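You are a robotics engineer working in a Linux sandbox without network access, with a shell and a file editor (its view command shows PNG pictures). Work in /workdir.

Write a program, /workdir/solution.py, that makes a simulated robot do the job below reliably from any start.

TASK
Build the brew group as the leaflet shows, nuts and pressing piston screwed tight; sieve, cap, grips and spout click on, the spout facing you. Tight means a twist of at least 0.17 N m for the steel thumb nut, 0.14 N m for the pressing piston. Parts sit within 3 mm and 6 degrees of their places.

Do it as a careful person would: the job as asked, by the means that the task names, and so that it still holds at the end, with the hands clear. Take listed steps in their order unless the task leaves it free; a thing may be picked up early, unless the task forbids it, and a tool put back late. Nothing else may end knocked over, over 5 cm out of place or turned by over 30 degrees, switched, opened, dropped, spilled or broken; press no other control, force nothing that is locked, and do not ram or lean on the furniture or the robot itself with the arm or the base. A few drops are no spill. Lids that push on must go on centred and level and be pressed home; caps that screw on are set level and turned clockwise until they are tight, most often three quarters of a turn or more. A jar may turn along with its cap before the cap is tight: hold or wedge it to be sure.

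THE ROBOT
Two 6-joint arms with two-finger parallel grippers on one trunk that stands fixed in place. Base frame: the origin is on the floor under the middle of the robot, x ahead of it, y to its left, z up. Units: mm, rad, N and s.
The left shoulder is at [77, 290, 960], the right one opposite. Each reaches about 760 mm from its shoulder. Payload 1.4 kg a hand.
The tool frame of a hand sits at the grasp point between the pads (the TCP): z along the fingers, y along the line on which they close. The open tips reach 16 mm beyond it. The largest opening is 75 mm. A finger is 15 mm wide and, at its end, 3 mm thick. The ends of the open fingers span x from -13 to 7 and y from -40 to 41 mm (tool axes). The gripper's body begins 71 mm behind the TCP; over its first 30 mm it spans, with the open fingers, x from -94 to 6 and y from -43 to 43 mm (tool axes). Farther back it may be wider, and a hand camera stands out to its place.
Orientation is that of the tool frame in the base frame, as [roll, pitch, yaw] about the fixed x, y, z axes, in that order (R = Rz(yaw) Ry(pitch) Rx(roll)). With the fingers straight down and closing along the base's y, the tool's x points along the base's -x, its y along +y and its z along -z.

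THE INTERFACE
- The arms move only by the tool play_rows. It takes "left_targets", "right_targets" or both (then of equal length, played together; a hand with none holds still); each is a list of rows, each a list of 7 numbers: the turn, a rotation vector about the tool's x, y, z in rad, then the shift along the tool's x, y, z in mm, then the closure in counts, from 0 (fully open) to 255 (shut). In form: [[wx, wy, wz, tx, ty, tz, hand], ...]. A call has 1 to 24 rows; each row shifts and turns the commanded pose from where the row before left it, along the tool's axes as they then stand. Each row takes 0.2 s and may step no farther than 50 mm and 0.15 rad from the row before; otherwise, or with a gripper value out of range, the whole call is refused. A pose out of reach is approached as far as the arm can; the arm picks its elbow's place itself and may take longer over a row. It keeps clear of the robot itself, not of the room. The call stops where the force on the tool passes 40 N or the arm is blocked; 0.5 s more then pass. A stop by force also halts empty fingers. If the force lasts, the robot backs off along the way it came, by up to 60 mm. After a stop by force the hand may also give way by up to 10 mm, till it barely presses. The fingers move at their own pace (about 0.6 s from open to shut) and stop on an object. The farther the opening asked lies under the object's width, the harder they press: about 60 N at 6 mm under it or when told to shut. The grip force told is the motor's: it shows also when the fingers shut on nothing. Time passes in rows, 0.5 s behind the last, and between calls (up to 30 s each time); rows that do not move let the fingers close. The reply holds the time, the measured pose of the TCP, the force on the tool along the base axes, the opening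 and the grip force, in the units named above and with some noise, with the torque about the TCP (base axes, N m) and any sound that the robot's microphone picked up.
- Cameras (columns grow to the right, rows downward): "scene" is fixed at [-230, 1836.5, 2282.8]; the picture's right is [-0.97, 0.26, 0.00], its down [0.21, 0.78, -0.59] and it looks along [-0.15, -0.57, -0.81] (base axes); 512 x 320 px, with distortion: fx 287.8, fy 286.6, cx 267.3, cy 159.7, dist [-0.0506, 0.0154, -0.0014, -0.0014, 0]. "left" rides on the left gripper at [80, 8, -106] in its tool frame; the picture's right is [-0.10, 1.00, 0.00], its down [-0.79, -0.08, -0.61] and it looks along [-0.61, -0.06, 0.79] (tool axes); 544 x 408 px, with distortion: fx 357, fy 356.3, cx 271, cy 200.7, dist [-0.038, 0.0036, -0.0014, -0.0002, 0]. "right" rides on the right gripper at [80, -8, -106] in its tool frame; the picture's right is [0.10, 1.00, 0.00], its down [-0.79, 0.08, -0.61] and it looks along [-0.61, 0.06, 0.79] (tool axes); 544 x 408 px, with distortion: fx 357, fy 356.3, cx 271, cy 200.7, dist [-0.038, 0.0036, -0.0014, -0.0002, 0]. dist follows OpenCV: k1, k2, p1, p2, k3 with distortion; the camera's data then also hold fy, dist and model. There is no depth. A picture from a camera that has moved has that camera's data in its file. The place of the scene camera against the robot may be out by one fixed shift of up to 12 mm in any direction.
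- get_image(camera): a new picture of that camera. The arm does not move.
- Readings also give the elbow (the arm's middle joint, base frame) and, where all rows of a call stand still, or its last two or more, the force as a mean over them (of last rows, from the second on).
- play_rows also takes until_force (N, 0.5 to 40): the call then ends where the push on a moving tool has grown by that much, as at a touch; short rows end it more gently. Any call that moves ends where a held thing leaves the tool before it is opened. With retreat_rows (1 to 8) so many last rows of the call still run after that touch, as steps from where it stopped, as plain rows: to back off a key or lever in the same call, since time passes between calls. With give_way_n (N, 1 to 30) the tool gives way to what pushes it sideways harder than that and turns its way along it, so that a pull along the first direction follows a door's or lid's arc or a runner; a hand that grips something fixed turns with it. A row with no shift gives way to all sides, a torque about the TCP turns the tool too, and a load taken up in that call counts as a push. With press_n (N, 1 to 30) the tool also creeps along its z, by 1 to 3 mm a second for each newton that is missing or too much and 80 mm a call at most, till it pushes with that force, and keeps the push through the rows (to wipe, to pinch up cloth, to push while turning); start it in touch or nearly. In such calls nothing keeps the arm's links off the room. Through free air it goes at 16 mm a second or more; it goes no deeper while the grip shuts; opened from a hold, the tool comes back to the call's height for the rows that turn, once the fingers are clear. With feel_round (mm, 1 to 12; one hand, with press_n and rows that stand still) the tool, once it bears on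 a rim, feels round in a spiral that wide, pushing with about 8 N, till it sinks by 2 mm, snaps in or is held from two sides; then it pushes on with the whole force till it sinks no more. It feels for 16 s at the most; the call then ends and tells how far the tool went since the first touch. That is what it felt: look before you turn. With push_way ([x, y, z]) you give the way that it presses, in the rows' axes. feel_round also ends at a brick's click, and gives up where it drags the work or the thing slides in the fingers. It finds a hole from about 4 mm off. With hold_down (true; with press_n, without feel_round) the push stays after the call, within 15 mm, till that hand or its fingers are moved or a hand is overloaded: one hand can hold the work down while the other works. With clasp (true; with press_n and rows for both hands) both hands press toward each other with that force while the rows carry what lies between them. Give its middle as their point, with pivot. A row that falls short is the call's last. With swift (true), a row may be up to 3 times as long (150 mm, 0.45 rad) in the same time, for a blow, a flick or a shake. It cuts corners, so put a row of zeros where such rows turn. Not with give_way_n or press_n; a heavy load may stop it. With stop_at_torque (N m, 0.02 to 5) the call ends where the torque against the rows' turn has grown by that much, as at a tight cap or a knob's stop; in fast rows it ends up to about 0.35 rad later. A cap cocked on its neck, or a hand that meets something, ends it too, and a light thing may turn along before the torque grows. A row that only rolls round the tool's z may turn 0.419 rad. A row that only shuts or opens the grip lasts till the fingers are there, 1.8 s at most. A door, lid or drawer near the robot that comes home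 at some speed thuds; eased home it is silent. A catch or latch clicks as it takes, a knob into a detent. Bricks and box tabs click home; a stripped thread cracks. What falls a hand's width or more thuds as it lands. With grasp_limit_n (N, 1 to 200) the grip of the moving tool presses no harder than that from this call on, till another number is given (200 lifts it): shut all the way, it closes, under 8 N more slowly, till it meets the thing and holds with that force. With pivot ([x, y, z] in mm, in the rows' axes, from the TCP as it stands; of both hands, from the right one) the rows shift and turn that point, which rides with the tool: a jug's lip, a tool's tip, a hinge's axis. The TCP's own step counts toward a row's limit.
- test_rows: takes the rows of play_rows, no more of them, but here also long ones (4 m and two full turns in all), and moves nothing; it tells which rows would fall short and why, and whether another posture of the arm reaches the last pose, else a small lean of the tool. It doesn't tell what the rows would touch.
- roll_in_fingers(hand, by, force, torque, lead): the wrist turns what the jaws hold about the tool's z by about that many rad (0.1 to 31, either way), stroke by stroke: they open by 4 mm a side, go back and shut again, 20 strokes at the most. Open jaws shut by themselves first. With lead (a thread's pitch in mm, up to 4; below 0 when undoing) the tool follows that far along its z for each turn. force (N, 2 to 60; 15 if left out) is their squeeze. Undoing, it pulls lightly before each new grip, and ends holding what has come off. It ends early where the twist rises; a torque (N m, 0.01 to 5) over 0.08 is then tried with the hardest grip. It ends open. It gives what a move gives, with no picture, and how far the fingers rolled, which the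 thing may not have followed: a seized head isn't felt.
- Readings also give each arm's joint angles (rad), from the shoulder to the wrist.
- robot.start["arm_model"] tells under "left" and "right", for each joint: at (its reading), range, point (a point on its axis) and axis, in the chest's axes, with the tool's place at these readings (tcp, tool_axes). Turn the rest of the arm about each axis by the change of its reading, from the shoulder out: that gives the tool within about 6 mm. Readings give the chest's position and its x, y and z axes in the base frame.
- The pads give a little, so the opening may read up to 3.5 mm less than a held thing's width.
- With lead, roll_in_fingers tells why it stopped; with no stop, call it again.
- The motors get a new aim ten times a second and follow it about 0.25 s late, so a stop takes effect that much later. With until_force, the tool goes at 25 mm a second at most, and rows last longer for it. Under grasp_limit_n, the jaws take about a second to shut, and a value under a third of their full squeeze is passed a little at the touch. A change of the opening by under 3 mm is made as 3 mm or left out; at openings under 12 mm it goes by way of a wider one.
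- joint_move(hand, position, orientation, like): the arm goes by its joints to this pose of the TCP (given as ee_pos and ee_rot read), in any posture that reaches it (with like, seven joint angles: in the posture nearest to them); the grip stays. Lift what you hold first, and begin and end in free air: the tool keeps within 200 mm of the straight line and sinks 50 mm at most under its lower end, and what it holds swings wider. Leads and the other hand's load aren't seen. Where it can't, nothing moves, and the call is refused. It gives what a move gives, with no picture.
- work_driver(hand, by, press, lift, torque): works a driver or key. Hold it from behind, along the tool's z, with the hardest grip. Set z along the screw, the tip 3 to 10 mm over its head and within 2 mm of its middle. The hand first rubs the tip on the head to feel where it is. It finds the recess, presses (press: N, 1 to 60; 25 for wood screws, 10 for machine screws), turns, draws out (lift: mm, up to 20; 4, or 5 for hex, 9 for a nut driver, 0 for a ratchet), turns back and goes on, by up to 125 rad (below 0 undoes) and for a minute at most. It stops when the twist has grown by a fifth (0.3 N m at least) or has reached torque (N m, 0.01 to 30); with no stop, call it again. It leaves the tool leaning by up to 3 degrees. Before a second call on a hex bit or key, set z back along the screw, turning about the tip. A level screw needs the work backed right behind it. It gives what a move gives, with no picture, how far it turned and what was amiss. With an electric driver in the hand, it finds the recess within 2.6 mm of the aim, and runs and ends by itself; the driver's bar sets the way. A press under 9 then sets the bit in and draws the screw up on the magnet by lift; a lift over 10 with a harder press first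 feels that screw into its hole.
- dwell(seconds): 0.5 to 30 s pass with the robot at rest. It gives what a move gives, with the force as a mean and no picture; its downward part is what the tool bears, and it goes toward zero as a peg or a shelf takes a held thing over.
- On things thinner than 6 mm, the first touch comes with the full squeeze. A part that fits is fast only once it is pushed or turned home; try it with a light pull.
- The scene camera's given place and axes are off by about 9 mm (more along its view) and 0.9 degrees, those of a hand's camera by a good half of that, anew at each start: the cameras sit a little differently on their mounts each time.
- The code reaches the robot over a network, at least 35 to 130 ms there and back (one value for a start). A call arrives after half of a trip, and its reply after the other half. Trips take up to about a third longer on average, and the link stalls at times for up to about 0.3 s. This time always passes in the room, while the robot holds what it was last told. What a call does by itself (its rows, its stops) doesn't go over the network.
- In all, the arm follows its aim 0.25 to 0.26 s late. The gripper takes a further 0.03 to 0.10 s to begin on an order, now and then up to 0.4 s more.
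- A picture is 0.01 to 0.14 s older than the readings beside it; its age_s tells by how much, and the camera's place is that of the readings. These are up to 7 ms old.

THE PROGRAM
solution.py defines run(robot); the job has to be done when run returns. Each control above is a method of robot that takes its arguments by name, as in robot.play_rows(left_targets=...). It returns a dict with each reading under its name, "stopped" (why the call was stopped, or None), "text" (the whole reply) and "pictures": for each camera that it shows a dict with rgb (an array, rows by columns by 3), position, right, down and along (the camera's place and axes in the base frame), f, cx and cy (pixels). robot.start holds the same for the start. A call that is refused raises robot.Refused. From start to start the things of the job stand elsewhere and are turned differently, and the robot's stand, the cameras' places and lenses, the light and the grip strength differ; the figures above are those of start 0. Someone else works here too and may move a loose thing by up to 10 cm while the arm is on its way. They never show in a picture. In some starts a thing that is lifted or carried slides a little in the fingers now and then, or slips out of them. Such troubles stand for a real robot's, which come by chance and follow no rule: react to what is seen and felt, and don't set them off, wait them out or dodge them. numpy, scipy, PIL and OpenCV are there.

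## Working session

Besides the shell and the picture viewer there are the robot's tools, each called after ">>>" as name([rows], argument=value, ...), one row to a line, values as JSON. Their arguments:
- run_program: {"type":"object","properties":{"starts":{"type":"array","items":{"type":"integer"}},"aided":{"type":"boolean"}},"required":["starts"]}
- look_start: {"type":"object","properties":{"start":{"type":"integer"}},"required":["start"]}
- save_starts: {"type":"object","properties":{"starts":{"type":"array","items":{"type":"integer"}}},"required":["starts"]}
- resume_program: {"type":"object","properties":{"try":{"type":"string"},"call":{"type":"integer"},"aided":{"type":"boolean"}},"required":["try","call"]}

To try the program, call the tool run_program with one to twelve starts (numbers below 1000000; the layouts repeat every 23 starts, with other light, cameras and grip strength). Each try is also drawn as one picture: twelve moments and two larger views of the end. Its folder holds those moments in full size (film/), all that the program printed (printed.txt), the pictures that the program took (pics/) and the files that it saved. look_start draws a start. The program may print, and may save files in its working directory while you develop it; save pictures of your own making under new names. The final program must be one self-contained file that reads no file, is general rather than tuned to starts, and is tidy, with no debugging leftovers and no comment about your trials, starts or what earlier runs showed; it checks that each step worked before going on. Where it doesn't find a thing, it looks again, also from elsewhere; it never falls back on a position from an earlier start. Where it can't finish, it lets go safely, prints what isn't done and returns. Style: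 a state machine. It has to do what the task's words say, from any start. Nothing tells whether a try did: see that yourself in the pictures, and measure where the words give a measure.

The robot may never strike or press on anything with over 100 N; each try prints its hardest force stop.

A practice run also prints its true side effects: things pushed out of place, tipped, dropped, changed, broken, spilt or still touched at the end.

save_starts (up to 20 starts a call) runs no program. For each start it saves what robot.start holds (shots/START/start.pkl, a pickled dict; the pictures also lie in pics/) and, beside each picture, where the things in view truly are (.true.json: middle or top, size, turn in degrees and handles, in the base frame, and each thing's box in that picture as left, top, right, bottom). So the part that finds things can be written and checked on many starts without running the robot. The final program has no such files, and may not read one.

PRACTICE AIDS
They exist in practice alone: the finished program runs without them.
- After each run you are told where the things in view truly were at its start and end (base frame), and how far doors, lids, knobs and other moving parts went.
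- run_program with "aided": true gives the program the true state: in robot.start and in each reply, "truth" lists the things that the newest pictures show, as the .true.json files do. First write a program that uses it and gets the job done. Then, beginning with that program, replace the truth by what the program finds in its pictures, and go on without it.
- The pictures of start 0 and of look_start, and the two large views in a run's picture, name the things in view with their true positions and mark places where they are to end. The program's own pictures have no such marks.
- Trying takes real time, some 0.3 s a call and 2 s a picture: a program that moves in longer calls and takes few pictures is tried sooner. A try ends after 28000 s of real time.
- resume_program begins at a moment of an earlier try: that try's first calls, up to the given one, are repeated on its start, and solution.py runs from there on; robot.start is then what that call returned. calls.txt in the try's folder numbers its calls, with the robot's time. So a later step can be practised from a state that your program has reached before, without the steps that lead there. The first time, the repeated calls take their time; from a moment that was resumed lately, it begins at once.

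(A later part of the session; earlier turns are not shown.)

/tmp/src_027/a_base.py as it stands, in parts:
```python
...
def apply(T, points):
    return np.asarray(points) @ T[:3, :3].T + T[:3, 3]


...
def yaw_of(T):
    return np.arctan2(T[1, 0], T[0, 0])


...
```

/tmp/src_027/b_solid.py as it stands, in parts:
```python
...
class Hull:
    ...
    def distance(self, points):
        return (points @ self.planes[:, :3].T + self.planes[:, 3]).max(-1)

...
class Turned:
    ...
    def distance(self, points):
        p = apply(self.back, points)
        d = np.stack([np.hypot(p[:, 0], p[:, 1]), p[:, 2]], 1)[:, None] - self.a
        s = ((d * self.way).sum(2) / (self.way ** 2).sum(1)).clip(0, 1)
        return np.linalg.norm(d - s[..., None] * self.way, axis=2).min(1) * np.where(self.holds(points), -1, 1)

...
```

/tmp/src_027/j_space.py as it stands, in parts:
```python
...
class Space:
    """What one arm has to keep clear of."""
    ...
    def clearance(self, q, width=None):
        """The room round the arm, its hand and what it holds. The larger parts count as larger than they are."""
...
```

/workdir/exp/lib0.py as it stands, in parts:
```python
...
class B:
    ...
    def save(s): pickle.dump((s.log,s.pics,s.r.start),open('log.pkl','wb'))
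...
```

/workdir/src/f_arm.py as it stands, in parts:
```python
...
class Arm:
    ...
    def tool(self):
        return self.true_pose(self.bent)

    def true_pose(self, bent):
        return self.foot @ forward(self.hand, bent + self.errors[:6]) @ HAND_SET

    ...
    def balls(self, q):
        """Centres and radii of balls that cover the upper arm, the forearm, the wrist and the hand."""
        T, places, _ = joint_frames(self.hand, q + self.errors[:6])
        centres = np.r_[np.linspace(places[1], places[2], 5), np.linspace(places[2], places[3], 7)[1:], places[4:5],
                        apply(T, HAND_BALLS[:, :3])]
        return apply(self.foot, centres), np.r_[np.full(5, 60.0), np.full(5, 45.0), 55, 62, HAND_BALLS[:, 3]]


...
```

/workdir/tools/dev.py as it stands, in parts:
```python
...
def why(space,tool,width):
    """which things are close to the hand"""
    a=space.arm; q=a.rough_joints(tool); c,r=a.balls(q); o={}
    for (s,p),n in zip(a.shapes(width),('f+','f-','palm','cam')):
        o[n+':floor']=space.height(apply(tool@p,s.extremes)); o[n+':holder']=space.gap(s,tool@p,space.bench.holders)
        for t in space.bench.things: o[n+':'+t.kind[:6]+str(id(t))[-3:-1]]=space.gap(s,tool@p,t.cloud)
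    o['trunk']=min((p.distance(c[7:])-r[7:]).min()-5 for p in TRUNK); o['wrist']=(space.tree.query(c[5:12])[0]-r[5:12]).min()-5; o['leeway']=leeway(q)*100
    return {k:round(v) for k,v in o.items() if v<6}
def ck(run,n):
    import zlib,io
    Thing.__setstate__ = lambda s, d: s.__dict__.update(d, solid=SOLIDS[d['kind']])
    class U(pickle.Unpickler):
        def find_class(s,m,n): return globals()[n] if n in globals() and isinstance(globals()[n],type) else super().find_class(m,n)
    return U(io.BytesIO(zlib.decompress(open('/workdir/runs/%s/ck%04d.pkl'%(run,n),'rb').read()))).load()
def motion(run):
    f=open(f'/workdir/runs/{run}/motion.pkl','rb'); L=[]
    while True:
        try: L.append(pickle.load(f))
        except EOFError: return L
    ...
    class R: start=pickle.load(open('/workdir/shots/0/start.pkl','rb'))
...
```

```bash
cd /workdir; cat src/c2_parts.py src/z_dev.py; cat tools/devrun.py; cat tools/ed.py
```

```text
# ---------------------------------------------------------------- the things' shapes
# Each stands on its origin as it does in the brew group; the label and the spout face -y.

TABLE = 740.0
BOARD_TOP = TABLE + 8
BOARD_HALF = np.array([145.0, 135.0])
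ROD_X, ROD_TOP, FRAME_X, TAB_X = 40.0, 139.2, 56.2, 67.1
PIN_HOLE = np.array([6.0, -13.1, 26.3])


def base_solid():
    pieces = [box((-92, 92), (-62, 62), (0, 10.2)), box((-65.9, 65.9), (-32.15, 32.15), (10.2, 13.1)),
              box((-13.1, 13.1), (-13.1, 13.1), (13.1, 39.3))]
    for s in (1, -1):
        pieces += [rod(7.45, 13.1, 39.9, shift(s * ROD_X)),
                   Turned([(0, 39.9), (3.95, 39.9), (3.95, ROD_TOP - 2), (2.5, ROD_TOP), (0, ROD_TOP)], shift(s * ROD_X))]
        for t in (1, -1):
            walls = ((50, 62.6, 26.75, 29.4), (50, 52.7, 17.1, 26.75), (59.9, 62.6, 17.1, 26.75))
            pieces += [box((s * x0, s * x1), (t * y0, t * y1), (13.1, 36)) for x0, x1, y0, y1 in walls]
    label = drawn([(-85.5, -59, 10.2), (-6.9, -59, 10.2), (-6.9, -45.7, 10.2), (-85.5, -45.7, 10.2)], Z, 2)
    solid = Solid(pieces, [label, mouth(39.3 * Z, Z, 6.2), mouth(PIN_HOLE, -Y, 2.6), mouth(PIN_HOLE * [1, -1, 1], Y, 2.6)], 2)
    return solid.without_foot()


def cylinder_solid():
    pieces = [Turned([(19.8, 0), (23.55, 0), (23.55, 38.6), (26, 38.6), (26, 43.1), (25.2, 43.9), (22.8, 43.9), (19.8, 40.8)])]
    for s in (1, -1):
        pieces += [tube(4.65, 7.95, 0, 19.6, shift(s * ROD_X)), box((s * 22, s * 34), (-2, 2), (0, 19.6))]
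    return Solid(pieces)


def plate_solid():
    pieces = [box((-76, 76), (-28, 28), (1.1, 6.4)), box((-73, 73), (-25, 25), (0, 1.1)), tube(19.9, 22.6, -0.01, 8.4)]
    for s in (1, -1):
        pieces += [box((-58, 58), (s * 25.4, s * 28), (6.4, 10.3)), box((s * TAB_X - 3, s * TAB_X + 3), (-8, 8), (6.4, 13.9))]
    solid = Solid(pieces, [mouth([s * ROD_X, 0, 6.4], Z, 4.7) for s in (1, -1)], 1.6).without_foot()
    solid.cloud = solid.cloud[np.hypot(solid.cloud[:, 0], solid.cloud[:, 1]) > 19.5]
    return solid


def grip_solid():
    head = Hull([(s * x, t * y, z) for s in (1, -1) for t in (1, -1)
                 for x, y, z in ((6.9, 14.9, 8.6), (6.9, 14.9, 13.4), (5.7, 13.7, 14.6))])
    slot = drawn([(-3.2, -8.5, 0), (3.2, -8.5, 0), (3.2, 8.5, 0), (-3.2, 8.5, 0)], -Z, 1.0)
    return Solid([box((-7, 7), (-15, 15), (0, 8)), head], [slot])


PLANK = Solid([box(*np.c_[-BOARD_HALF, BOARD_HALF], (0, 8))], spacing=4.0, grain=40.0)
HOLDERS = {
    "parts board": Solid(
        [tube(6.5, 12.5, 8, 29.7, shift(-105, -95)), box((-81, -73), (-43, -27), (8, 12.6))]
        + [box((-122, -110), (y - 1.5, y + 1.5), (8, 11)) for y in (-43.3, -26.7)]
        + [box((-109.2, -100.8), (y - 20.3, y + 20.3), (8, 15.2)) for y in (30, 100)]
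        + [rod(13.4, 8, 18.3, shift(-105, y)) for y in (30, 100)]
        + [rod(4, 8, 28, shift(-15, y)) for y in (25, 85)]
        + [box((72, 108), (y - 3, y + 3), (8, 30)) for y in (-76.5, -63.5, 13.5, 26.5)]),
    "fittings board": Solid([tube(6.5, 12.5, 8, 16.7, shift(-60, 100)), rod(3.5, 8, 15.4, shift(-65, -25))]
                            + [box((75, 128), (y - 4, y + 4), (8, 15.7)) for y in (-20, 90)]),
}
RACKED = {"piston ring": [shift(-105, 30, 15)], "sieve": [shift(-105, 100, 15)],
          "spring": [shift(-15, y, 8) for y in (25, 85)], "side frame": [standing(90, y, 8, np.pi / 2) for y in (-70, 20)]}
SOLIDS = {
    "base": base_solid(),
    **{kind: Solid(PLANK.pieces + holders.pieces, spacing=3.5, grain=40.0) for kind, holders in HOLDERS.items()},
    "ejector piston": Solid([Turned([
        (0, 0), (4.9, 0), (5.85, 1), (5.85, 7.7), (2.65, 7.7), (2.65, 17.9), (5.85, 17.9), (5.85, 29.3), (18.8, 29.3),
        (18.8, 33.9), (14.75, 33.9), (14.75, 43.5), (13.3, 45), (0, 45)])]),
    "locking pin": Solid([Turned([
        (0, 0), (1.3, 0), (2.3, 1.2), (2.3, 30.2), (4.4, 30.2), (4.4, 41), (6.95, 41), (6.95, 59.2), (6, 60.2),
        (0, 60.2)])]),
    "piston ring": Solid([Turned([
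        (16.2, 0), (18.5, 0), (19.5, 1), (19.5, 5), (18.5, 6), (16.2, 6), (15.3, 5), (15.3, 1)])]),
    "sieve": Solid([Turned([(0, 4.5), (15.2, 4.5), (15.2, 0), (18.9, 0), (18.9, 6), (18, 6.9), (0, 6.9)])]),
    "cylinder": cylinder_solid(),
    "spring": Solid([tube(4.9, 6.7, 0, 58)]),
    "side frame": Solid([box((-2.9, 2.9), (-25.9, 25.9), (0, 105.8))], spacing=1.6),
    "head plate": plate_solid(),
    "thumb nut": Solid([Turned([(4.25, 0), (8, 0), (8, 4.5), (12.3, 4.5), (12.3, 14.1), (11.5, 14.9), (4.25, 14.9)])]),
    "pressing piston": Solid([Turned([
        (0, 0), (18.1, 0), (19.1, 1), (19.1, 26), (23, 26), (23, 29.3), (13.6, 29.3), (13.6, 39.5), (13.9, 39.8),
        (13.9, 59.6), (6.35, 59.6), (6.35, 40), (0, 40)])]),
    "plunger": Solid([Turned([(0, 0), (4.7, 0), (5.9, 1.2), (5.9, 28.7), (4.6, 30), (0, 30)])]),
    "cap": Solid([Turned([
        (0, 10), (6.2, 10), (6.2, 1.5), (7.5, 0), (11.95, 0), (11.95, 13.8), (10.5, 14.9), (3.9, 14.9), (3.9, 22.8),
        (2.9, 23.8), (0, 23.8)])]),
    "spout": Solid([Turned([(0, 9), (4.3, 9), (4.3, 0), (7.9, 0), (7.9, 17.5), (6.4, 19), (0, 19)]),
                    Turned([(0, 5), (4, 5), (4, 31.1), (3.2, 31.9), (0, 31.9)], shift(z=14.1) @ turn(X, np.pi / 2))]),
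    "grip": grip_solid(),
}
PAINT = {"base": ("light", "dark"), "head plate": ("dark",), "cylinder": ("brown",), "side frame": ("light", "dark"),
         "pressing piston": ("light",), "ejector piston": ("light",), "sieve": ("light",), "spring": ("light",),
         "locking pin": ("green",), "piston ring": ("orange",), "thumb nut": ("light",), "cap": ("blue",),
         "grip": ("red",), "spout": ("dark",), "plunger": ("brass",), "parts board": ("wood",), "fittings board": ("wood",)}
WEIGHT = {"side frame": 0.9, "head plate": 0.7, "cylinder": 0.4, "pressing piston": 0.6, "thumb nut": 0.3}
TWOFOLD = ("cylinder", "side frame", "head plate", "grip")
NOT_ROUND = TWOFOLD + ("base", "spout")
EITHER_WAY_UP = ("piston ring", "spring", "plunger", "side frame")


def symmetries(kind, steps=24):
    """The turns about its own axis after which a part looks the same."""
    count = 2 if kind in TWOFOLD else 1 if kind in NOT_ROUND else steps
    return np.array([turn(Z, 2 * np.pi * k / count) for k in range(count)])


@functools.cache
def centre_of_mass(kind):
    solid = SOLIDS[kind]
    inner = np.random.default_rng(0).uniform(solid.middle - solid.half, solid.middle + solid.half, (6000, 3))
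    return np.mean([apply(S, inner[solid.holds(inner)].mean(0)) for S in symmetries(kind)], 0)


def falls_back(kind, rest, tipped):
    """Whether a part that is tipped out of a rest sinks all the way back into it."""
    ups = unit(np.linspace(rest[2, :3], tipped[2, :3], 8))
    return (np.diff(((centre_of_mass(kind) - SOLIDS[kind].extremes) @ ups.T).max(0)) > 0).all()


@functools.cache
def rests(kind):
    """The ways a thing can lie on a level floor with its middle over the origin; upright comes first."""
    solid, centre, ups = SOLIDS[kind], centre_of_mass(kind), [Z]
    planes = ConvexHull(solid.extremes - centre).equations
    feet = -planes[:, :3] * planes[:, 3:]
    planes = planes[(feet @ planes[:, :3].T + planes[:, 3]).max(1) < 0.002]
    for up in -planes[np.argsort(-planes[:, 3]), :3] if kind != "base" else ():
        same = symmetries(kind, 72)[:, :3, :3] @ up
        if kind in EITHER_WAY_UP:
            same = np.r_[same, same * [1, -1, -1]]
        if (same @ np.transpose(ups)).max() < np.cos(20 * DEG):
            ups.append(up)
    poses = [pose(R=swing(up, Z)) @ pose(-solid.middle) for up in ups]
    return [shift(z=-apply(T, solid.extremes)[:, 2].min()) @ T for T in poses]


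class Thing:
    def __init__(self, kind, T):
        self.kind, self.solid, self.T = kind, SOLIDS[kind], T

    @property
    def middle(self):
        return apply(self.T, self.solid.middle)

    @property
    def cloud(self):
        return apply(self.T, self.solid.cloud)

    def shown(self, weight=1.0):
        return Shown(self.solid, [Link(self.T)], weight)


# development hooks (stripped by the build)
import pickle, sys, time, os, json, traceback
VERBOSE = 1
np.set_printoptions(legacy='1.25')
class DEV: limit = 1500; calls = 0; truth = []; pics = 0; stop = None; time = 0; seen = collections.Counter(); most = 4; skip = True; peek = False; cant = False
def trace(*a, level=1):
    if level <= VERBOSE: print('%4d' % DEV.calls, *[np.round(x, 2 if np.abs(x).max() < 1 else 1).tolist() if isinstance(x, (np.ndarray, float, np.floating)) or isinstance(x, list) and x and isinstance(x[0], np.ndarray) else x for x in a], flush=True)
def trace_call(arm, r):
    extra = [l for l in r['text'].split('\n') if l and not l.startswith(('left_', 'right_', 'time', 'chest', 'left joints', 'right joints'))]
    if extra or r['stopped']: trace('   !', arm.hand, r['time'], r['stopped'], str(extra)[:330])
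def trace_motion(arm, r, aims):
    with open('motion.pkl', 'ab') as f: pickle.dump((DEV.calls, arm.hand, arm.q, arm.aim, np.array(aims), read_joints(arm.hand, r), bool(arm.held), [x.name for x in traceback.extract_stack()[-7:-2]], r[arm.hand + '_contact_force'], r[arm.hand + '_ft_torque'], r[arm.hand + '_gripper_width']), f)
def true_of(kind, middle):
    c = [t for t in DEV.truth if KIND.get(t['name'], t['name']) == kind]
    if not c: return 'no truth'
    t = min(c, key=lambda t: np.linalg.norm(middle - t['centre'])); return f"off {(middle - t['centre']).round(1).tolist()} true yaw {t['yaw']} tilt {t['tilt']}"
def true_in(base, thing):
    b = [t for t in DEV.truth if t['name'] == 'brew group base'][0]; c = [t for t in DEV.truth if KIND.get(t['name'], t['name']) == thing.kind]
    if not c: return 'no truth'
    t = min(c, key=lambda t: np.linalg.norm(thing.middle - t['centre']))
    return f"mine {apply(inv(base.T), thing.middle).round(1).tolist()} true {apply(inv(standing(*b['centre'][:2], 740, b['yaw'] * DEG)), t['centre']).round(1).tolist()} tilt {t['tilt']} z {t['foot_top_z']}"
def trace_thing(kind, score, T, shots=()):
    if T is None: return trace('  found', kind, 'NONE')
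    th = Thing(kind, T); trace('  found', kind, score, th.middle.round(), 'yaw', round(yaw_of(T) / DEG), 'lean', round(lean_of(kind, T) / DEG), true_of(kind, th.middle))
    if shots: it = th.shown(); trace_views([s.view([it]) for s in shots], it)
def trace_views(views, item):
    try: sheet([overlay(v, crop=item, pad=45, size=420, text=str(DEV.calls)) for v in views], len(views), 'v%04d.jpg' % DEV.calls)
    except Exception as e: trace('no overlay', e)
def trace_move(m, direct):
    DEV.cant = m is None
    trace('  plan', 'NONE' if m is None else f"{'seat' if direct else 'bench'} {m.cost:.1f} {m.arm.hand} pick{angle_between(m.pick[:3,2],-Z)/DEG:.0f} put{angle_between((m.goal@m.grasp.T)[:3,2],-Z)/DEG:.0f} w{m.grasp.width:.0f}+{m.opening-m.grasp.width:.0f} {m.goal[:3,3].round()}")
class Halt(BaseException): pass
def trace_state(job):
    if job.state == 'choose' and hasattr(job, 'after_survey'): job.steps = job.after_survey; del job.after_survey
    b = job.worker.body; robot, reading = b.robot, b.reading; b.robot = None; b.reading = {k: v for k, v in reading.items() if k != 'pictures'}
    blob = pickle.dumps(job); b.robot = robot
    import zlib; open('ck%04d.pkl' % DEV.calls, 'wb').write(zlib.compress(blob, 1))
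    DEV.seen[job.state, len(job.steps)] += 1
    if DEV.skip and job.state == 'choose' and job.visits['insert'] >= 3: trace('SKIP'); job.done()
    if DEV.skip and DEV.cant:
        DEV.cant = False; trace('SKIP')
        if job.steps[0].kind == 'head plate': raise Halt()
        job.state = job.done()
    if DEV.stop and DEV.stop(job) or DEV.seen[job.state, len(job.steps)] > (12 if job.state in ('place_base', 'screw') else 2 if job.state in ('recover', 'search') else DEV.most): raise Halt()
class Counted:
    def __init__(self, robot): self._r = robot
    def __getattr__(self, name):
        f = getattr(self._r, name)
        if not callable(f) or name == 'Refused': return f
        def call(**kw):
            if time.time() - DEV.t0 > DEV.limit: raise Halt()
            r = f(**kw); DEV.calls += 1; DEV.time = r.get('time', DEV.time)
            if name == 'get_image':
                DEV.pics += 1; new = r.get('truth') or []
                for t in new:
                    old = [o for o in DEV.truth if o['name'] == t['name'] and not any(o is n for n in new)]
                    twin = t['name'] in ('long spring', 'side frame', 'steel thumb nut', 'release grip')
                    DEV.truth = [o for o in DEV.truth if not (any(o is x for x in old) and (not twin or np.linalg.norm(np.subtract(o['centre'], t['centre'])) < 25))] + [t]
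            return r
        return call
def dev_run(robot, stop=None, hook=None, steps=None):
    sys.stdout = open('out.txt', 'w', buffering=1); DEV.t0 = time.time(); DEV.stop = stop
    import types, zlib; m = sys.modules.setdefault(Job.__module__, types.ModuleType('x'))
    for k, v in list(globals().items()):
        if isinstance(v, type) and not hasattr(m, k): setattr(m, k, v)
    Thing.__getstate__ = lambda s: {k: v for k, v in s.__dict__.items() if k != 'solid'}
    Thing.__setstate__ = lambda s, d: s.__dict__.update(d, solid=SOLIDS[d['kind']])
    if robot.start.get('time', 1) > 0:
        run, call = open('/workdir/resume.txt').read().split(); DEV.calls = int(call)
        job = pickle.loads(zlib.decompress(open('/workdir/runs/%s/ck%04d.pkl' % (run, DEV.calls), 'rb').read())); job.worker.body.robot = Counted(robot)
        for a in job.worker.arms: a.__dict__.setdefault('bias', np.zeros(6))
        job.worker.built = {t: min((s for s in STEPS if s.kind == o.kind), key=lambda s: np.abs(s.seat - o.seat).sum()) for t, o in job.worker.built.items()}
        if steps: job.steps = steps(int(os.getcwd().split('start')[-1]))
        job.steps = [min((s for s in STEPS if s.kind == o.kind), key=lambda s: np.abs(s.seat - o.seat).sum()) for o in job.steps]
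    else:
        job = Job(Counted(robot))
        if steps: job.after_survey = steps(int(os.getcwd().split('start')[-1]))
    try: (hook or Job.run)(job)
    except Halt: pass
    except Exception: traceback.print_exc(file=sys.stdout)
import os
os.environ['OMP_NUM_THREADS']='1'; os.environ['OPENBLAS_NUM_THREADS']='1'
exec(open('/workdir/tools/dev.py').read())
cv2.setNumThreads(1)
def sub(f,a,b,n=1):
    import glob
    f=glob.glob('/workdir/src/'+f+'*')[0]; s=open(f).read(); assert a in s,(f,a); open(f,'w').write(s.replace(a,b,n))
def cut(f,a,b,new):
    """replace from the start of a up to the start of b (None = end of file)"""
    import glob
    f=glob.glob('/workdir/src/'+f+'*')[0]; s=open(f).read(); i=s.index(a); j=s.index(b,i+1) if b else len(s); open(f,'w').write(s[:i]+new+s[j:])
```

```bash
cd /workdir; cat src/i_find.py; cat fitm/plan1.py; cat tools/s.py
```

```text
# ---------------------------------------------------------------- finding things

LYING_FLAT, LYING_ANYHOW = sigmas((5, 5, 0.1), (0.1, 0.1, 12)), sigmas((5, 5, 2), (8, 8, 12))
FOUND = 0.42  # the likeness from which a match counts
NEARBY = np.array([(x, y, 0) for x in range(-8, 9) for y in range(-8, 9) if np.hypot(x, y) < 8.5])
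IN_HOLDER = sigmas((2, 2, 0.1), 1)


def painted(kind, points):
    """Which points of a part bear its telling colour."""
    return points[:, 2] > (31 if kind == "locking pin" else -1)


@functools.cache
def probes(kind, count=48):
    """Points spread evenly over a part's coloured faces."""
    cloud = SOLIDS[kind].cloud[painted(kind, SOLIDS[kind].cloud)]
    chosen, gaps = [], np.linalg.norm(cloud - cloud.mean(0), axis=1) + 1000
    for _ in range(count):
        chosen.append(cloud[gaps.argmax()])
        gaps = np.minimum(gaps, np.linalg.norm(cloud - chosen[-1], axis=1))
    return np.array(chosen)


def lean_of(kind, T):
    lean = angle_between(T[:3, 2], Z)
    return min(lean, np.pi - lean) if kind in EITHER_WAY_UP else lean


def likeness(kind, shot, view, item):
    """How well a picture bears out a fitted part (0 to 1), and the number of edge points that tell."""
    edges = view.edges(item, 200)
    if len(edges[0]) < 10:
        return 0.0, 0
    _, pixels, normals = view.traced(item, edges)
    miss, clear = shot.picture.nearest_edges(pixels, normals, 2)
    on_edge = np.average(clear * np.exp(-(miss / 1.2) ** 2), weights=np.where(edges[3], 1, 0.4))
    rim = edges[3] & painted(kind, edges[0])
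    if kind == "thumb nut":  # its flank mirrors what lies round it
        rim &= (edges[0] - item.solid.middle) @ chained(item.links)[2, :3] > 2.5
    eye = apply(inv(chained(item.links)), chained(view.camera)[:3, 3])
    beside = edges[0] + 1.5 * edges[2]
    rim[rim] = ~item.solid.hides((2 * beside - eye)[rim], eye)
    inside, outside = shot.colours_at([pixels - 2 * normals, pixels + 2.5 * normals], PAINT[kind])
    return (on_edge + ((inside - outside) * rim).sum() / (rim.sum() + 3)) / 2, len(pixels)


def mean_likeness(kind, item, shots, views):
    """The likeness of a part at the build, where bright metal mirrors too much for its colour to tell."""
    scores, counts = np.transpose([view.support(item, False) if "light" in PAINT[kind] else likeness(kind, shot, view, item)
                                   for shot, view in zip(shots, views)])
    return scores @ counts / (counts.sum() + 3)


def best_move(item, views, moves):
    """Of some small moves of an item, the one that lays it best on the edges of the pictures; and its score."""
    middle, scores, count = apply(chained(item.links), item.solid.middle), np.zeros(len(moves)), 10
    for view in views:
        edges = view.edges(item, 90)
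        if len(edges[0]) > 5:
            _, pixels, normals = view.traced(item, edges)
            places = view.picture.project(apply(inv(chained(view.camera)), middle + np.r_[moves, [0 * Z]]))
            field = view.picture.sample((places[:-1] - places[-1])[:, None] + pixels, view.picture.field(1.2))
            scores, count = scores + field.reshape(len(moves), -1) @ doubled(normals).ravel(), count + len(pixels)
    return scores.max() / count, moves[scores.argmax()]


def fit_anew(kind, item, shots, views, spread):
    """Fits the second link of an item again from the best of many starts, all else held. Tells whether that was clearly better."""
    anchor, link, *rest = item.links
    trial = Shown(item.solid, [Link(anchor.T), link, *rest])
    alone = [View(view.picture, [Link(chained(view.camera))], [trial] + view.in_front_of(item)) for view in views]
    best, starts = (mean_likeness(kind, item, shots, views) + 0.04, None), []
    for twist in RANDOM.uniform(-2, 2, (8 if best[0] > 0.55 else 40, 6)) * spread * [0, 0, 0, 1, 1, 1]:
        trial.links[1] = Link(nudge(link.prior, twist * RANDOM.choice([0.3, 1])))
        score, move = best_move(trial, alone, (RANDOM.uniform(-2, 2, (500, 3)) * spread[:3]) @ (anchor.T @ link.prior)[:3, :3].T)
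        starts.append((score, pose(move @ anchor.T[:3, :3]) @ trial.links[1].T))
    for _, T in heapq.nlargest(2 + len(starts) // 10, starts, first):
        trial.links[1] = Link(T, 4 * np.linalg.inv(link.information))
        fit(alone, (5, 4, 3, 2, 1.5), 120)
        best = max(best, (mean_likeness(kind, trial, shots, alone), trial.links[1].T), key=first)
    if best[1] is not None:
        trace('  anew', kind, best[0], offset(link.T, best[1]) * [1, 1, 1, 57, 57, 57])
        link.T = link.prior = best[1]
    return best[1] is not None


def fit_thing(kind, T, shots, others, spread, reaches=(6, 5, 4, 3, 2, 1.5), riders=()):
    """Fits a part near a pose to some pictures, with the things that ride on it. Gives its likeness and pose."""
    middle, things = apply(T, SOLIDS[kind].middle), [Thing(kind, np.eye(4)), *riders]
    place = Link(pose(middle), spread)
    items = [Shown(thing.solid, [place, Link(pose(-middle) @ T @ thing.T)]) for thing in things]
    views = [shot.view(items + shot.screens(others, middle, SOLIDS[kind].radius), Link(shot.tool, sigmas(0.25, 0.02)))
             for shot in shots]
    fit(views, reaches, 160)
    scores, counts, distances = np.transpose([(*likeness(thing.kind, shot, view, item), np.linalg.norm(shot.camera[:3, 3] - middle))
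                                              for shot, view in zip(shots, views) for thing, item in zip(things, items)])
    counts *= (300 / distances) ** 2
    return scores @ counts / (counts.sum() + 10), chained(items[0].links)


def fit_by_colour(kind, T, shots):
    """Draws a large part from afar onto the outline of its colour."""
    item = Shown(SOLIDS[kind], [Link(pose(T[:3, 3]), LYING_FLAT), Link(pose(R=T[:3, :3]))])
    views = [shot.view([item]) for shot in shots]
    for shot, view in zip(shots, views):
        view.picture = ColourPicture(shot, PAINT[kind], {"table", "wood"} - {*PAINT[kind]})
    fit(views, (30, 30, 20, 20, 12, 12, 7), 160)
    return chained(item.links)


def label_contrast(T, shots):
    """How much print the pictures show where the base, in this pose, has its label."""
    points = apply(T, list(itertools.product(np.arange(-80, -12.0), (-55, -53, -51, -49), [10.4])))
    contrasts = []
    for shot in shots:
        seen = (shot.at(points, shot.free) > 0) & ~shot.view([Thing("base", T).shown()]).hidden(points)
        if seen.mean() > 0.4:
            grey = shot.at(points[seen], shot.picture.smooth).mean(1)
            contrasts.append(np.ptp(np.percentile(grey, (20, 80))) / grey.mean())
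    return np.median(contrasts) if contrasts else 0.1


def refit_base(T, shots, others, riders):
    """Likeness and pose of the base near a pose."""
    starts = [fit_by_colour("base", T, shots), *[T @ turn(Z, yaw * DEG) for yaw in (0, -9, 9)]]
    return max((fit_thing("base", T, shots, others, LYING_FLAT, (12, 9, 7, 5, 3, 2, 1.5), riders) for T in starts), key=first)


class Search:
    """Looks for things in a set of pictures: by their colours first, then by their edges."""

    def __init__(self, bench, shots, known):
        self.bench, self.shots, self.known = bench, shots, list(known)
        self.free = {shot: shot.uncovered(known) & ~on_plan(bench.foreign, shot.floor_points(4)).repeat(4, 0).repeat(4, 1)
                     for shot in shots}
        self.votes = {}

    def add(self, thing):
        self.known.append(thing)
        for shot in self.shots:
            self.free[shot] &= shot.uncovered([thing])

    def evidence(self, points, shots):
        """The share of the pictures that show the colour sought at each point."""
        votes = sum(np.float32(shot.at(points, self.votes[shot])) for shot in shots)
        return votes[..., 0] / (votes[..., 1] + 75)

    def best_shots(self, point, radius, most):
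        """Near and clear views of a place, from different sides."""
        points = point + 0.5 * radius * np.array(list(itertools.product((-1, 0, 1), (-1, 0, 1), [0])))
        ways = np.array([shot.camera[:3, 3] - point for shot in self.shots])
        worth = np.array([shot.at(points, self.free[shot]).mean() for shot in self.shots]) / np.linalg.norm(ways, axis=1)
        chosen = []
        while len(chosen) < most and worth.max() > 1 / 1500:
            chosen.append(worth.argmax())
            worth *= (0.5 + np.linalg.norm(unit(ways) - unit(ways[chosen[-1]]), axis=1)).clip(0, 1)
            worth[chosen] = 0
        return [self.shots[k] for k in chosen]

    def spots(self, kind, count, near, within):
        """Where the colour of a part is densest."""
        solid, ground = SOLIDS[kind], self.bench.ground(PLAN)[..., None] - TABLE
        size = np.ptp(solid.extremes, axis=0)
        levels = [self.evidence(PLAN + (ground + z) * Z, self.shots) for z in np.arange(7, np.clip(size[2], 8, 60), 13)]
        density = cv2.GaussianBlur(sum(np.power(levels, 3)), (0, 0), np.sort(size)[1] / 3 / CELL)
        density[self.bench.foreign | ~IN_REACH | (np.linalg.norm(PLAN[..., :2] - near[:2], axis=2) > within)] = 0
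        for _ in range(count):
            peak = np.unravel_index(density.argmax(), density.shape)
            if density[peak] > 0.015:
                yield PLAN[peak] + ground[peak] * Z
            density[np.linalg.norm(PLAN - PLAN[peak], axis=2) < solid.radius + 10] = 0

    def best_cover(self, kind, T, reach, yaws, shots):
        """Of the poses round T, the one that covers most of the colour sought."""
        points = apply(T, probes(kind))
        centre, span = points.mean(0), np.linspace(-reach, reach, 5)
        moves = np.array([shift(x, y) @ pose(centre) for x in span for y in span])[:, None]
        moves = (moves @ np.array([turn(Z, yaw * DEG) @ pose(-centre) for yaw in yaws])).reshape(-1, 4, 4)
        cover = (self.evidence(points @ moves[:, :3, :3].transpose(0, 2, 1) + moves[:, None, :3, 3], shots) ** 2).mean(1)
        return cover.max(), moves[cover.argmax()] @ T

    def guesses(self, kind, spot, shots):
        """The likeliest poses near a spot, over all the ways that a part can lie."""
        radius, found = SOLIDS[kind].radius, []
        around = spot + radius * np.array(list(itertools.product(*[np.linspace(-0.6, 0.6, 9)] * 2, [0])))
        levels = np.arange(self.bench.ground(around).min(), 757, 7.7) if self.bench.uneven(around) else spot[2:]
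        for rest in rests(kind):
            yaws = np.arange(0, 360 / len(symmetries(kind)) if abs(rest[2, 2]) > 0.99 else 360, 15)
            centred = pose((spot - apply(rest, probes(kind)).mean(0)) * [1, 1, 0]) @ rest
            for sector, level in itertools.product(np.array_split(yaws, -(-len(yaws) // 12)), levels):
                _, T = self.best_cover(kind, shift(z=level) @ centred, 3 + radius / 4, sector, shots)
                cover, T = self.best_cover(kind, T, 1 + radius / 12, (-5, 0, 5), shots)
                found.append((cover * (1 - 0.06 * lean_of(kind, T)), T))
        found.sort(key=first, reverse=True)
        return [T for cover, T in found[:6] if cover > max(0.06, 0.75 * found[0][0])]

    def fitted(self, kind, T, shots):
        """A guess fitted as it lies flat, or as it leans where there is something to lean on."""
        reaches = (6, 5, 4, 3, 2, 1.5)
        if SOLIDS[kind].radius > 50:
            T, reaches = fit_by_colour(kind, T, shots), (9, 7) + reaches
        else:
            thing = Thing(kind, T)
            views = [shot.view(shot.screens(self.known, thing.middle, thing.solid.radius)) for shot in shots]
            T, reaches = pose(best_move(thing.shown(), views, NEARBY)[1]) @ T, reaches[1:]
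        score, T = fit_thing(kind, T, shots, self.known, LYING_FLAT, reaches)
        points = apply(T, SOLIDS[kind].cloud)
        if kind != "base" and self.bench.uneven(points):
            aside = [0 * X, 5 * X, -5 * X, 5 * Y, -5 * Y] if SOLIDS[kind].radius > 50 else [0 * X]
            starts = [T] + [self.bench.dropped(kind, pose(move) @ T) for move in aside]
            leaning = max((fit_thing(kind, T, shots, self.known, LYING_ANYHOW, (6, 6) + reaches) for T in starts), key=first)
            score, T = leaning if leaning[0] > score + 0.03 else (score, T)
        elif abs(points[:, 2].min() - self.bench.ground(points).min()) > 4:
            score -= 0.3
        return score - 0.03 * lean_of(kind, T) * (kind != "locking pin"), T

    def find(self, kind, near=np.zeros(3), within=2000, thorough=False):
        """The likeness and pose of the best match for a part. A thorough search starts many fits round each guess."""
        self.votes = {shot: np.dstack([sum(shot.palette[name] for name in PAINT[kind]) * free, 255 * free])
                      for shot, free in self.free.items()}
        best = 0.0, None
        for T in self.bench.racked(kind):
            middle = apply(T, SOLIDS[kind].middle)
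            shots = self.best_shots(middle, SOLIDS[kind].radius, 4)
            vacant = all(np.linalg.norm(thing.middle - middle) > 15 for thing in self.known)
            if shots and vacant and np.linalg.norm((middle - near)[:2]) < within:
                score, T = fit_thing(kind, T, shots, self.known, IN_HOLDER)
                best = max(best, (score + 0.15, T), key=first)
        for spot in self.spots(kind, 3 if thorough else 7, near, within) if best[0] < 0.55 else ():
            shots = self.best_shots(spot + SOLIDS[kind].radius / 3 * Z, SOLIDS[kind].radius, 4)
            guesses = self.guesses(kind, spot, shots) if shots else []
            if thorough:
                jolts = RANDOM.normal(0, [SOLIDS[kind].radius / 12] * 2 + [0, 7 * DEG], (12, 4))
                guesses = [pose(spot) @ standing(*jolt) @ pose(-spot) @ T for jolt, T in zip(jolts, itertools.cycle(guesses))]
            fits = [self.fitted(kind, T, shots) for T in guesses]
            trace('     ', kind, spot, len(shots), [(round(s, 2), round(lean_of(kind, T) / DEG)) for s, T in fits], level=2)
            best = max([best, *fits], key=first)
            if best[0] > 0.6:
                break
        return best if thorough or best[0] > FOUND else max(best, self.find(kind, near, within, True), key=first)


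import sys; exec(open('/workdir/tools/devrun.py').read())
for st in map(int,sys.argv[1:]):
    arms,shots,truth,B=calibrated(st); bench=Bench(B[:2],*colour_plan(shots,'table'),[]); f=f'/workdir/fitm/D{st}.pkl'
    if not os.path.exists(f):
        S=Search(bench,shots,[])
        for kind in list(PAINT)[:-2]:
            for n in range(2 if kind in('spring','side frame','thumb nut','grip') else 1):
                sc,T=S.find(kind)
                if sc>.42: S.add(Thing(kind,T))
                else: print('missing',kind,sc)
        pickle.dump([(t.kind,t.T) for t in S.known],open(f,'wb'))
    bench.things=[Thing(*t) for t in pickle.load(open(f,'rb'))]; base=bench.things[0]
    y=(B[0].T[1,3]+B[1].T[1,3])/2; base.T=standing(370,y-np.clip(y,-15,15),740,-np.pi/2); loose=bench.things[1:]; print(st,base.T[:2,3])
    def d(m): 
        if m is None: return 'NONE'
        return f"{m.cost:.1f} {m.arm.hand[0]} pick{angle_between(m.pick[:3,2],-Z)/DEG:.0f} put{angle_between((m.goal@m.grasp.T)[:3,2],-Z)/DEG:.0f} w{m.grasp.width:.0f}+{m.opening-m.grasp.width:.0f}"
    for step in STEPS:
        dx=(464 if step in STEPS[:2] else 366)-base.T[0,3]
        for t in bench.things:
            if t not in loose: t.T=shift(dx)@t.T
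        th=next((t for t in loose if t.kind==step.kind),None)
        if th is None: bench.things.append(Thing(step.kind,base.T@step.seat)); continue
        t0=time.time(); H=Handling(arms,bench,th,step,base.T@step.seat); m=H.to_seat(); o=f'  {step.kind[:6]} L{lean_of(th.kind,th.T)/DEG:.0f} {d(m)} {time.time()-t0:.1f}s'
        if m is None or m.cost>2.5:
            m=H.to_bench(); o+=f' | {d(m)} '+(f'{m.goal[:3,3].round()} L{lean_of(th.kind,m.goal)/DEG:.0f}' if m else '')+f' {time.time()-t0:.1f}s'
        if os.environ.get('ALL') or '|' in o or m.cost>1.3: print(o,flush=True)
        loose.remove(th); th.T=base.T@step.seat
        if step.torque: widest_sweep(arms,bench,th,th.T)
import sys,re,glob
AB=dict(survey='S',search='SEARCH',clear_way='cw',place_base='b',fetch='f',present='p',insert='i',release='',check='',regrip='RG',screw='s',recover='REC',choose='',done='',finish='FIN')
for f in sorted(glob.glob(f'/workdir/runs/{sys.argv[1]}*/out.txt'),key=lambda f:int(f.split('start')[-1].split('/')[0])):
    out=[]; cur=None; last=''; pe=0; tr=[]
    for l in open(f):
        m=re.match(r'\s*(\d+) == (\w+) (.*?) ?cpu',l)
        if m:
            if pe: out.append(str(pe)); pe=0
            if cur is None: out.append(f' {m[3].split()[-1][:4] if "piston" not in m[3] or "ring" in m[3] else m[3][:4]}@{m[1]}:' if m[3] else ' '); cur=1
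            out.append(AB.get(m[2],m[2].upper())); last=l
            if m[2]=='done': cur=None
        elif ' peck ' in l: pe+=1
        elif 'SKIP' in l: out.append('SKIP'); cur=None
        elif 'Trouble' in l or 'Error' in l or l.startswith('The '): tr.append(l.strip()[:70])
    print(f.split('/')[-2][4:],''.join(out),pe or '','|',' '.join(last.split('cpu')[-1].split()[:3]),tr[:5])
```

```bash
cd /workdir; grep -n "^def " tools/dev.py; grep -E "^ *(30[5-9]|31[0-3]) " runs/028_start19/out.txt | cut -c1-260; grep -E "^ *(26[0-6]) " runs/028_start17/out.txt | cut -c1-260; sed -n '/^def motion/,/^def /p;/^def ck/,/^def /p;/^def why/,/^def /p' tools/dev.py
```

```text
7:def camT(d): return pose(d['position'],Rotation.from_matrix(np.c_[d['right'],d['down'],d['along']]).as_matrix())
8:def toolT(s,h): return pose(s[h+'_ee_pos'],Rotation.from_euler('xyz',s[h+'_ee_rot']).as_matrix())
9:def overlay(view,sc=2,crop=None,items=None,gamma=0.7,pad=25,size=None,text=None):
27:def sheet(ims,cols,name='/workdir/pics/a.png'):
31:def load(run):
36:def truthT(t): return shift(*t['centre'][:2],t['foot_top_z'][0])@turn(Z,t['yaw']*DEG)
37:def coarse(view,link,reach=48,rolls=(-6,-4,-2,0,2,4,6),step=3):
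49:def fit_params(build,P,free,views,items,rounds=(3,2,2,1.5,1.5,1.5),psig=1.0):
87:def load_survey(run):
94:def calibrated(st):
99:def truth_thing(k,t):
101:def why(space,tool,width):
109:def ck(run,n):
115:def motion(run):
120:def run_shots(run,arms):
132:def offline_worker(run):
 308   found base 0.08 [412.0, -7.0, 797.0] yaw -109 lean 3 off [3.8, -10.1, -13.4] true yaw -90.0 tilt 0
 310   found base 0.27 [410.0, 2.0, 810.0] yaw -90 lean 0 off [2.0, -0.9, -0.5] true yaw -90.0 tilt 0
 312 == recover piston ring cpu 170 wall 1531 pics 67 t 744 rss 273
 261 == check piston ring cpu 104 wall 1240 pics 64 t 603 rss 276
 263   anew piston ring 0.56 [-3.2, -4.0, -2.1, -2.1, 0.8, -9.9]
 263   misfit piston ring 0.62 [-2.1, 3.5, 0.3, 3.2, 6.2, -0.2] mine [-1.8, 2.6, 52.1] true [2.0, 0.0, 59.0] tilt 21 z [788.0, 810.0]
 265 == recover piston ring cpu 105 wall 1252 pics 66 t 611 rss 276
def why(space,tool,width):
    """which things are close to the hand"""
    a=space.arm; q=a.rough_joints(tool); c,r=a.balls(q); o={}
    for (s,p),n in zip(a.shapes(width),('f+','f-','palm','cam')):
        o[n+':floor']=space.height(apply(tool@p,s.extremes)); o[n+':holder']=space.gap(s,tool@p,space.bench.holders)
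        for t in space.bench.things: o[n+':'+t.kind[:6]+str(id(t))[-3:-1]]=space.gap(s,tool@p,t.cloud)
    o['trunk']=min((p.distance(c[7:])-r[7:]).min()-5 for p in TRUNK); o['wrist']=(space.tree.query(c[5:12])[0]-r[5:12]).min()-5; o['leeway']=leeway(q)*100
    return {k:round(v) for k,v in o.items() if v<6}
def ck(run,n):
def ck(run,n):
    import zlib,io
    Thing.__setstate__ = lambda s, d: s.__dict__.update(d, solid=SOLIDS[d['kind']])
    class U(pickle.Unpickler):
        def find_class(s,m,n): return globals()[n] if n in globals() and isinstance(globals()[n],type) else super().find_class(m,n)
    return U(io.BytesIO(zlib.decompress(open('/workdir/runs/%s/ck%04d.pkl'%(run,n),'rb').read()))).load()
def motion(run):
def motion(run):
    f=open(f'/workdir/runs/{run}/motion.pkl','rb'); L=[]
    while True:
        try: L.append(pickle.load(f))
        except EOFError: return L
def run_shots(run,arms):
```

```bash
cd /workdir; cat > /tmp/h.py <<'E'
exec(open('/workdir/tools/devrun.py').read())
import glob
for run,call in (('028_start19',311),('028_start17',264)):
    cks=sorted(int(f[-8:-4]) for f in glob.glob(f'/workdir/runs/{run}/ck*.pkl')); c=max(k for k in cks if k<call)
    job=ck(run,c); W=job.worker
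    for m in motion(run):
        if m[0]==call:
            arm=W.body.arms[m[1]]; sp=Space(arm,W.bench)
            print(run,m[1],'base',W.base.T[:3,3].round(),round(yaw_of(W.base.T)/DEG),'width',m[10],'force',m[8],m[9])
            print(' q0',m[2].round(2),'end',m[5].round(3),'aim',m[4][-1].round(3))
            for q in m[4][::2]:
                T=arm.true_pose(q); print('  ',q.round(2),T[:3,3].round(),round(sp.clearance(q,m[10]),1), why(sp,T,m[10]))
            T=arm.true_pose(m[5]); print(' actual',T[:3,3].round(),why(sp,T,m[10]),apply(inv(T),apply(W.base.T,[(40,0,139),(-40,0,139)])).round())
E
python3 /tmp/h.py; grep -n "" runs/028_start19/calls.txt | sed -n 309,314p | cut -c1-200
```

```text
028_start19 left base [415.  -0. 740.] -94 width 73.7 force [-6.0, 0.1, 4.9] [-0.05, -0.05, 0.01]
 q0 [-0.82  0.91  0.88  1.43  0.18  1.85] end [-0.74  0.86  0.95  1.57 -0.01 -1.12] aim [-0.71  0.85  0.95  1.36  0.04 -1.2 ]
   [-0.81  0.88  0.9   1.41  0.17  1.71] [370. -56. 889.] 16.0 {}
   [-0.8   0.88  0.9   1.41  0.15  1.45] [364. -47. 890.] 16.0 {}
   [-0.79  0.87  0.91  1.41  0.14  1.2 ] [360. -36. 891.] 16.0 {}
   [-0.78  0.87  0.91  1.4   0.13  0.95] [358. -25. 892.] 16.0 {}
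   [-0.78  0.87  0.92  1.4   0.12  0.7 ] [359. -13. 893.] 16.0 {}
   [-0.77  0.87  0.92  1.39  0.11  0.44] [362.  -1. 894.] 16.0 {}
   [-0.76  0.86  0.93  1.39  0.1   0.19] [368.  11. 895.] 16.0 {}
   [-0.75  0.86  0.93  1.38  0.09 -0.06] [377.  20. 896.] 16.0 {}
   [-0.74  0.86  0.94  1.38  0.08 -0.31] [387.  28. 897.] 16.0 {}
   [-0.73  0.85  0.94  1.37  0.07 -0.57] [398.  34. 897.] 16.0 {}
   [-0.73  0.85  0.94  1.37  0.06 -0.82] [410.  38. 897.] 16.0 {}
   [-0.72  0.85  0.95  1.36  0.05 -1.07] [422.  38. 898.] 16.0 {}
 actual [374.  59. 898.] {'leeway': -4} [[-100.   65.   25.]
 [  -7.   48.   36.]]
028_start17 left base [369.  93. 740.] -91 width 13.3 force [0.0, 0.8, 9.7] [0.09, 0.12, 0.01]
 q0 [-0.57  0.58  1.52  1.03  0.12  1.11] end [-0.52  0.41  1.64  1.11 -0.2  -1.51] aim [-0.53  0.43  1.66  1.06 -0.22 -1.52]
   [-0.56  0.54  1.51  1.05  0.1   0.98] [378.  79. 883.] 9.2 {}
   [-0.55  0.52  1.5   1.07  0.06  0.73] [371.  89. 892.] 16.0 {}
   [-0.55  0.5   1.5   1.1   0.03  0.47] [366.  99. 901.] 16.0 {}
   [-0.54  0.48  1.5   1.12  0.    0.22] [364. 109. 909.] 15.3 {}
   [-0.54  0.46  1.49  1.14 -0.03 -0.03] [364. 117. 917.] 16.0 {}
   [-0.53  0.45  1.49  1.17 -0.06 -0.28] [366. 125. 925.] 16.0 {}
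   [-0.53  0.43  1.49  1.19 -0.09 -0.53] [370. 130. 932.] 16.0 {}
   [-0.52  0.41  1.48  1.21 -0.12 -0.79] [375. 133. 939.] 16.0 {}
   [-0.52  0.39  1.48  1.24 -0.15 -1.04] [381. 133. 946.] 16.0 {}
   [-0.51  0.37  1.48  1.26 -0.19 -1.29] [386. 130. 952.] 16.0 {}
   [-0.51  0.35  1.48  1.28 -0.22 -1.54] [390. 125. 959.] 16.0 {}
   [-0.52  0.41  1.58  1.16 -0.22 -1.52] [385. 121. 910.] 14.6 {}
 actual [382. 127. 896.] {'f-:base79': 1} [[-67.  26.  27.]
 [  3. -12.  17.]]
309:309 734.6 s play_rows
310:310 734.6 s get_image
311:311 742.3 s play_rows
312:312 744.4 s play_rows
313:313 745.4 s joint_move
314:314 746.1 s joint_move
```

```bash
cd /workdir; cat > /tmp/h.py <<'E'
exec(open('/workdir/tools/devrun.py').read())
run='028_start19'; job=ck(run,312); W=job.worker; L,R=W.arms
print('right',R.q.round(2),R.tool[:3,3].round())
for m in motion(run):
    if 305<=m[0]<=312: print(m[0],m[1],'end',m[5].round(3),'aim',m[4][-1].round(3),m[8],m[9],m[7][-3:])
    if m[0] in(311,312):
        for q in m[4][::3]:
            c,r=L.balls(q); C,Rr=R.balls(R.q); d=np.linalg.norm(c[:,None]-C,axis=2)-r[:,None]-Rr
            print('   ',round(d.min()),np.unravel_index(d.argmin(),d.shape),'cam',apply(L.true_pose(q),[100,0,-117]).round(), round(min((p.distance(c[7:])-r[7:]).min() for p in TRUNK)))
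E
python3 /tmp/h.py; ls runs/028_start19/film | tail -3; cat src/e_kinematics.py | sed -n 1,30p
```

```text
right [-0.53  0.11  1.67  1.3   0.01  0.31] [ 289. -440.  989.]
307 left end [-0.7   0.81  1.04  1.32  0.02 -0.11] aim [-0.7   0.79  1.03  1.33  0.03 -0.1 ] [1.8, 0.2, -1.6] [0.0, 0.02, -0.02] ['travel', 'follow', 'play']
309 left end [-0.82  0.91  0.88  1.43  0.18  1.84] aim [-0.83  0.94  0.87  1.44  0.19  1.86] [-2.9, 4.7, 0.4] [0.0, 0.03, -0.03] ['travel', 'follow', 'play']
311 left end [-0.74  0.86  0.95  1.57 -0.01 -1.12] aim [-0.71  0.85  0.95  1.36  0.04 -1.2 ] [-6.0, 0.1, 4.9] [-0.05, -0.05, 0.01] ['travel', 'follow', 'play']
    178 (15, 1) cam [ 299. -148.  990.] 119
    184 (15, 1) cam [ 267. -106.  993.] 90
    214 (15, 1) cam [251. -53. 999.] 76
    260 (15, 1) cam [ 254.    3. 1004.] 79
    293 (11, 2) cam [ 276.   56. 1009.] 99
    297 (13, 0) cam [ 314.   99. 1013.] 132
    302 (13, 0) cam [ 364.  127. 1015.] 132
    306 (13, 0) cam [ 419.  137. 1016.] 133
312 left end [-0.69  0.83  0.99  1.65  0.02 -1.9 ] aim [-0.69  0.84  0.96  1.35  0.01 -1.96] [-7.8, 7.3, 6.1] [-0.04, 0.12, -0.12] ['travel', 'follow', 'play']
    311 (13, 0) cam [ 474.  127. 1015.] 134
    315 (13, 0) cam [ 520.  101. 1015.] 134
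    318 (13, 0) cam [ 543.   75. 1015.] 135
09_503s.png
10_623s.png
11_768s.png
# ---------------------------------------------------------------- the arm's kinematics
# Joints: yaw, shoulder, elbow, wrist pitch, wrist lean and roll, counted alike for both arms.

SHOULDERS = {hand: np.array([60.0, 300.0 * SIDE[hand], 960.0]) for hand in HANDS}
AXES = (2, 1, 1, 1, 0, 2)
LIMBS = np.array([[0, 0, 0], [20, 0, 0], [0, 0, 264], [-60, 0, 245], [0, 0, -74], [0, 0, 0]], float)
WRIST_TO_TOOL = pose([-44, 0, -166.3], np.diag([-1.0, 1, -1]))
PITCH_ZERO = np.array([0, 0, 0, np.pi, 0, 0])
JOINT_RANGE = np.array([[-2.4, -1.2, 0.42, -1.535, -1.535, -2.059], [2.4, 2.05, 3.0, 1.535, 1.535, 2.059]])


def about(axis, angles):
    """Rotation matrices about a coordinate axis."""
    i, j = (axis + 1) % 3, (axis + 2) % 3
    R = np.zeros(np.shape(angles) + (3, 3))
    R[..., axis, axis] = 1
    R[..., i, i] = R[..., j, j] = np.cos(angles)
    R[..., j, i] = np.sin(angles)
    R[..., i, j] = -R[..., j, i]
    return R


def joint_frames(hand, q):
    """The tool's pose, and each joint's place and axis, for one set of joint angles or a stack of them."""
    q = np.asarray(q) - PITCH_ZERO
    R, p, places, axes = np.broadcast_to(np.eye(3), q.shape[:-1] + (3, 3)), SHOULDERS[hand], [], []
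    for k, axis in enumerate(AXES):
        p = p + R @ LIMBS[k]
        R = R @ about(axis, q[..., k])
        places.append(p)
```

```bash
cd /workdir; ls runs/028_start19 | grep -v "^ck\|^v0" ; ls runs/028_start19/pics | tail -8; tail -8 runs/028_start19/out.txt | cut -c1-250; python3 -c "
from PIL import Image
import glob
f=sorted(glob.glob('runs/028_start19/pics/*.png'))[-5:]
ims=[Image.open(x).convert('RGB') for x in f]+[Image.open('runs/028_start19/film/11_768s.png').convert('RGB').resize((544,408))]
W=Image.new('RGB',(544*3,408*2))
for i,m in enumerate(ims): W.paste(m,(i%3*544,i//3*408))
W.save('pics/a.png'); print(f)"
```

```text
calls.txt
film
film.png
motion.pkl
out.txt
pics
printed.txt
solution.py
348_left.json
348_left.png
351_left.json
351_left.png
357_left.json
357_left.png
359_left.json
359_left.png
 308   found base 0.08 [412.0, -7.0, 797.0] yaw -109 lean 3 off [3.8, -10.1, -13.4] true yaw -90.0 tilt 0
 310   found base 0.27 [410.0, 2.0, 810.0] yaw -90 lean 0 off [2.0, -0.9, -0.5] true yaw -90.0 tilt 0
Trouble: the left arm was held up.
 312 == recover piston ring cpu 170 wall 1531 pics 67 t 744 rss 273
 316   found base 0.08 [429.0, -12.0, 797.0] yaw -92 lean 3 off [17.8, -15.8, -13.5] true yaw -92.0 tilt 0
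 318   found base 0.25 [414.0, 4.0, 809.0] yaw -92 lean 0 off [2.9, 0.2, -0.6] true yaw -92.0 tilt 0
Trouble: the left arm was held up.
 320 == recover piston ring cpu 177 wall 1573 pics 69 t 768 rss 273
['runs/028_start19/pics/344_left.png', 'runs/028_start19/pics/348_left.png', 'runs/028_start19/pics/351_left.png', 'runs/028_start19/pics/357_left.png', 'runs/028_start19/pics/359_left.png']
```

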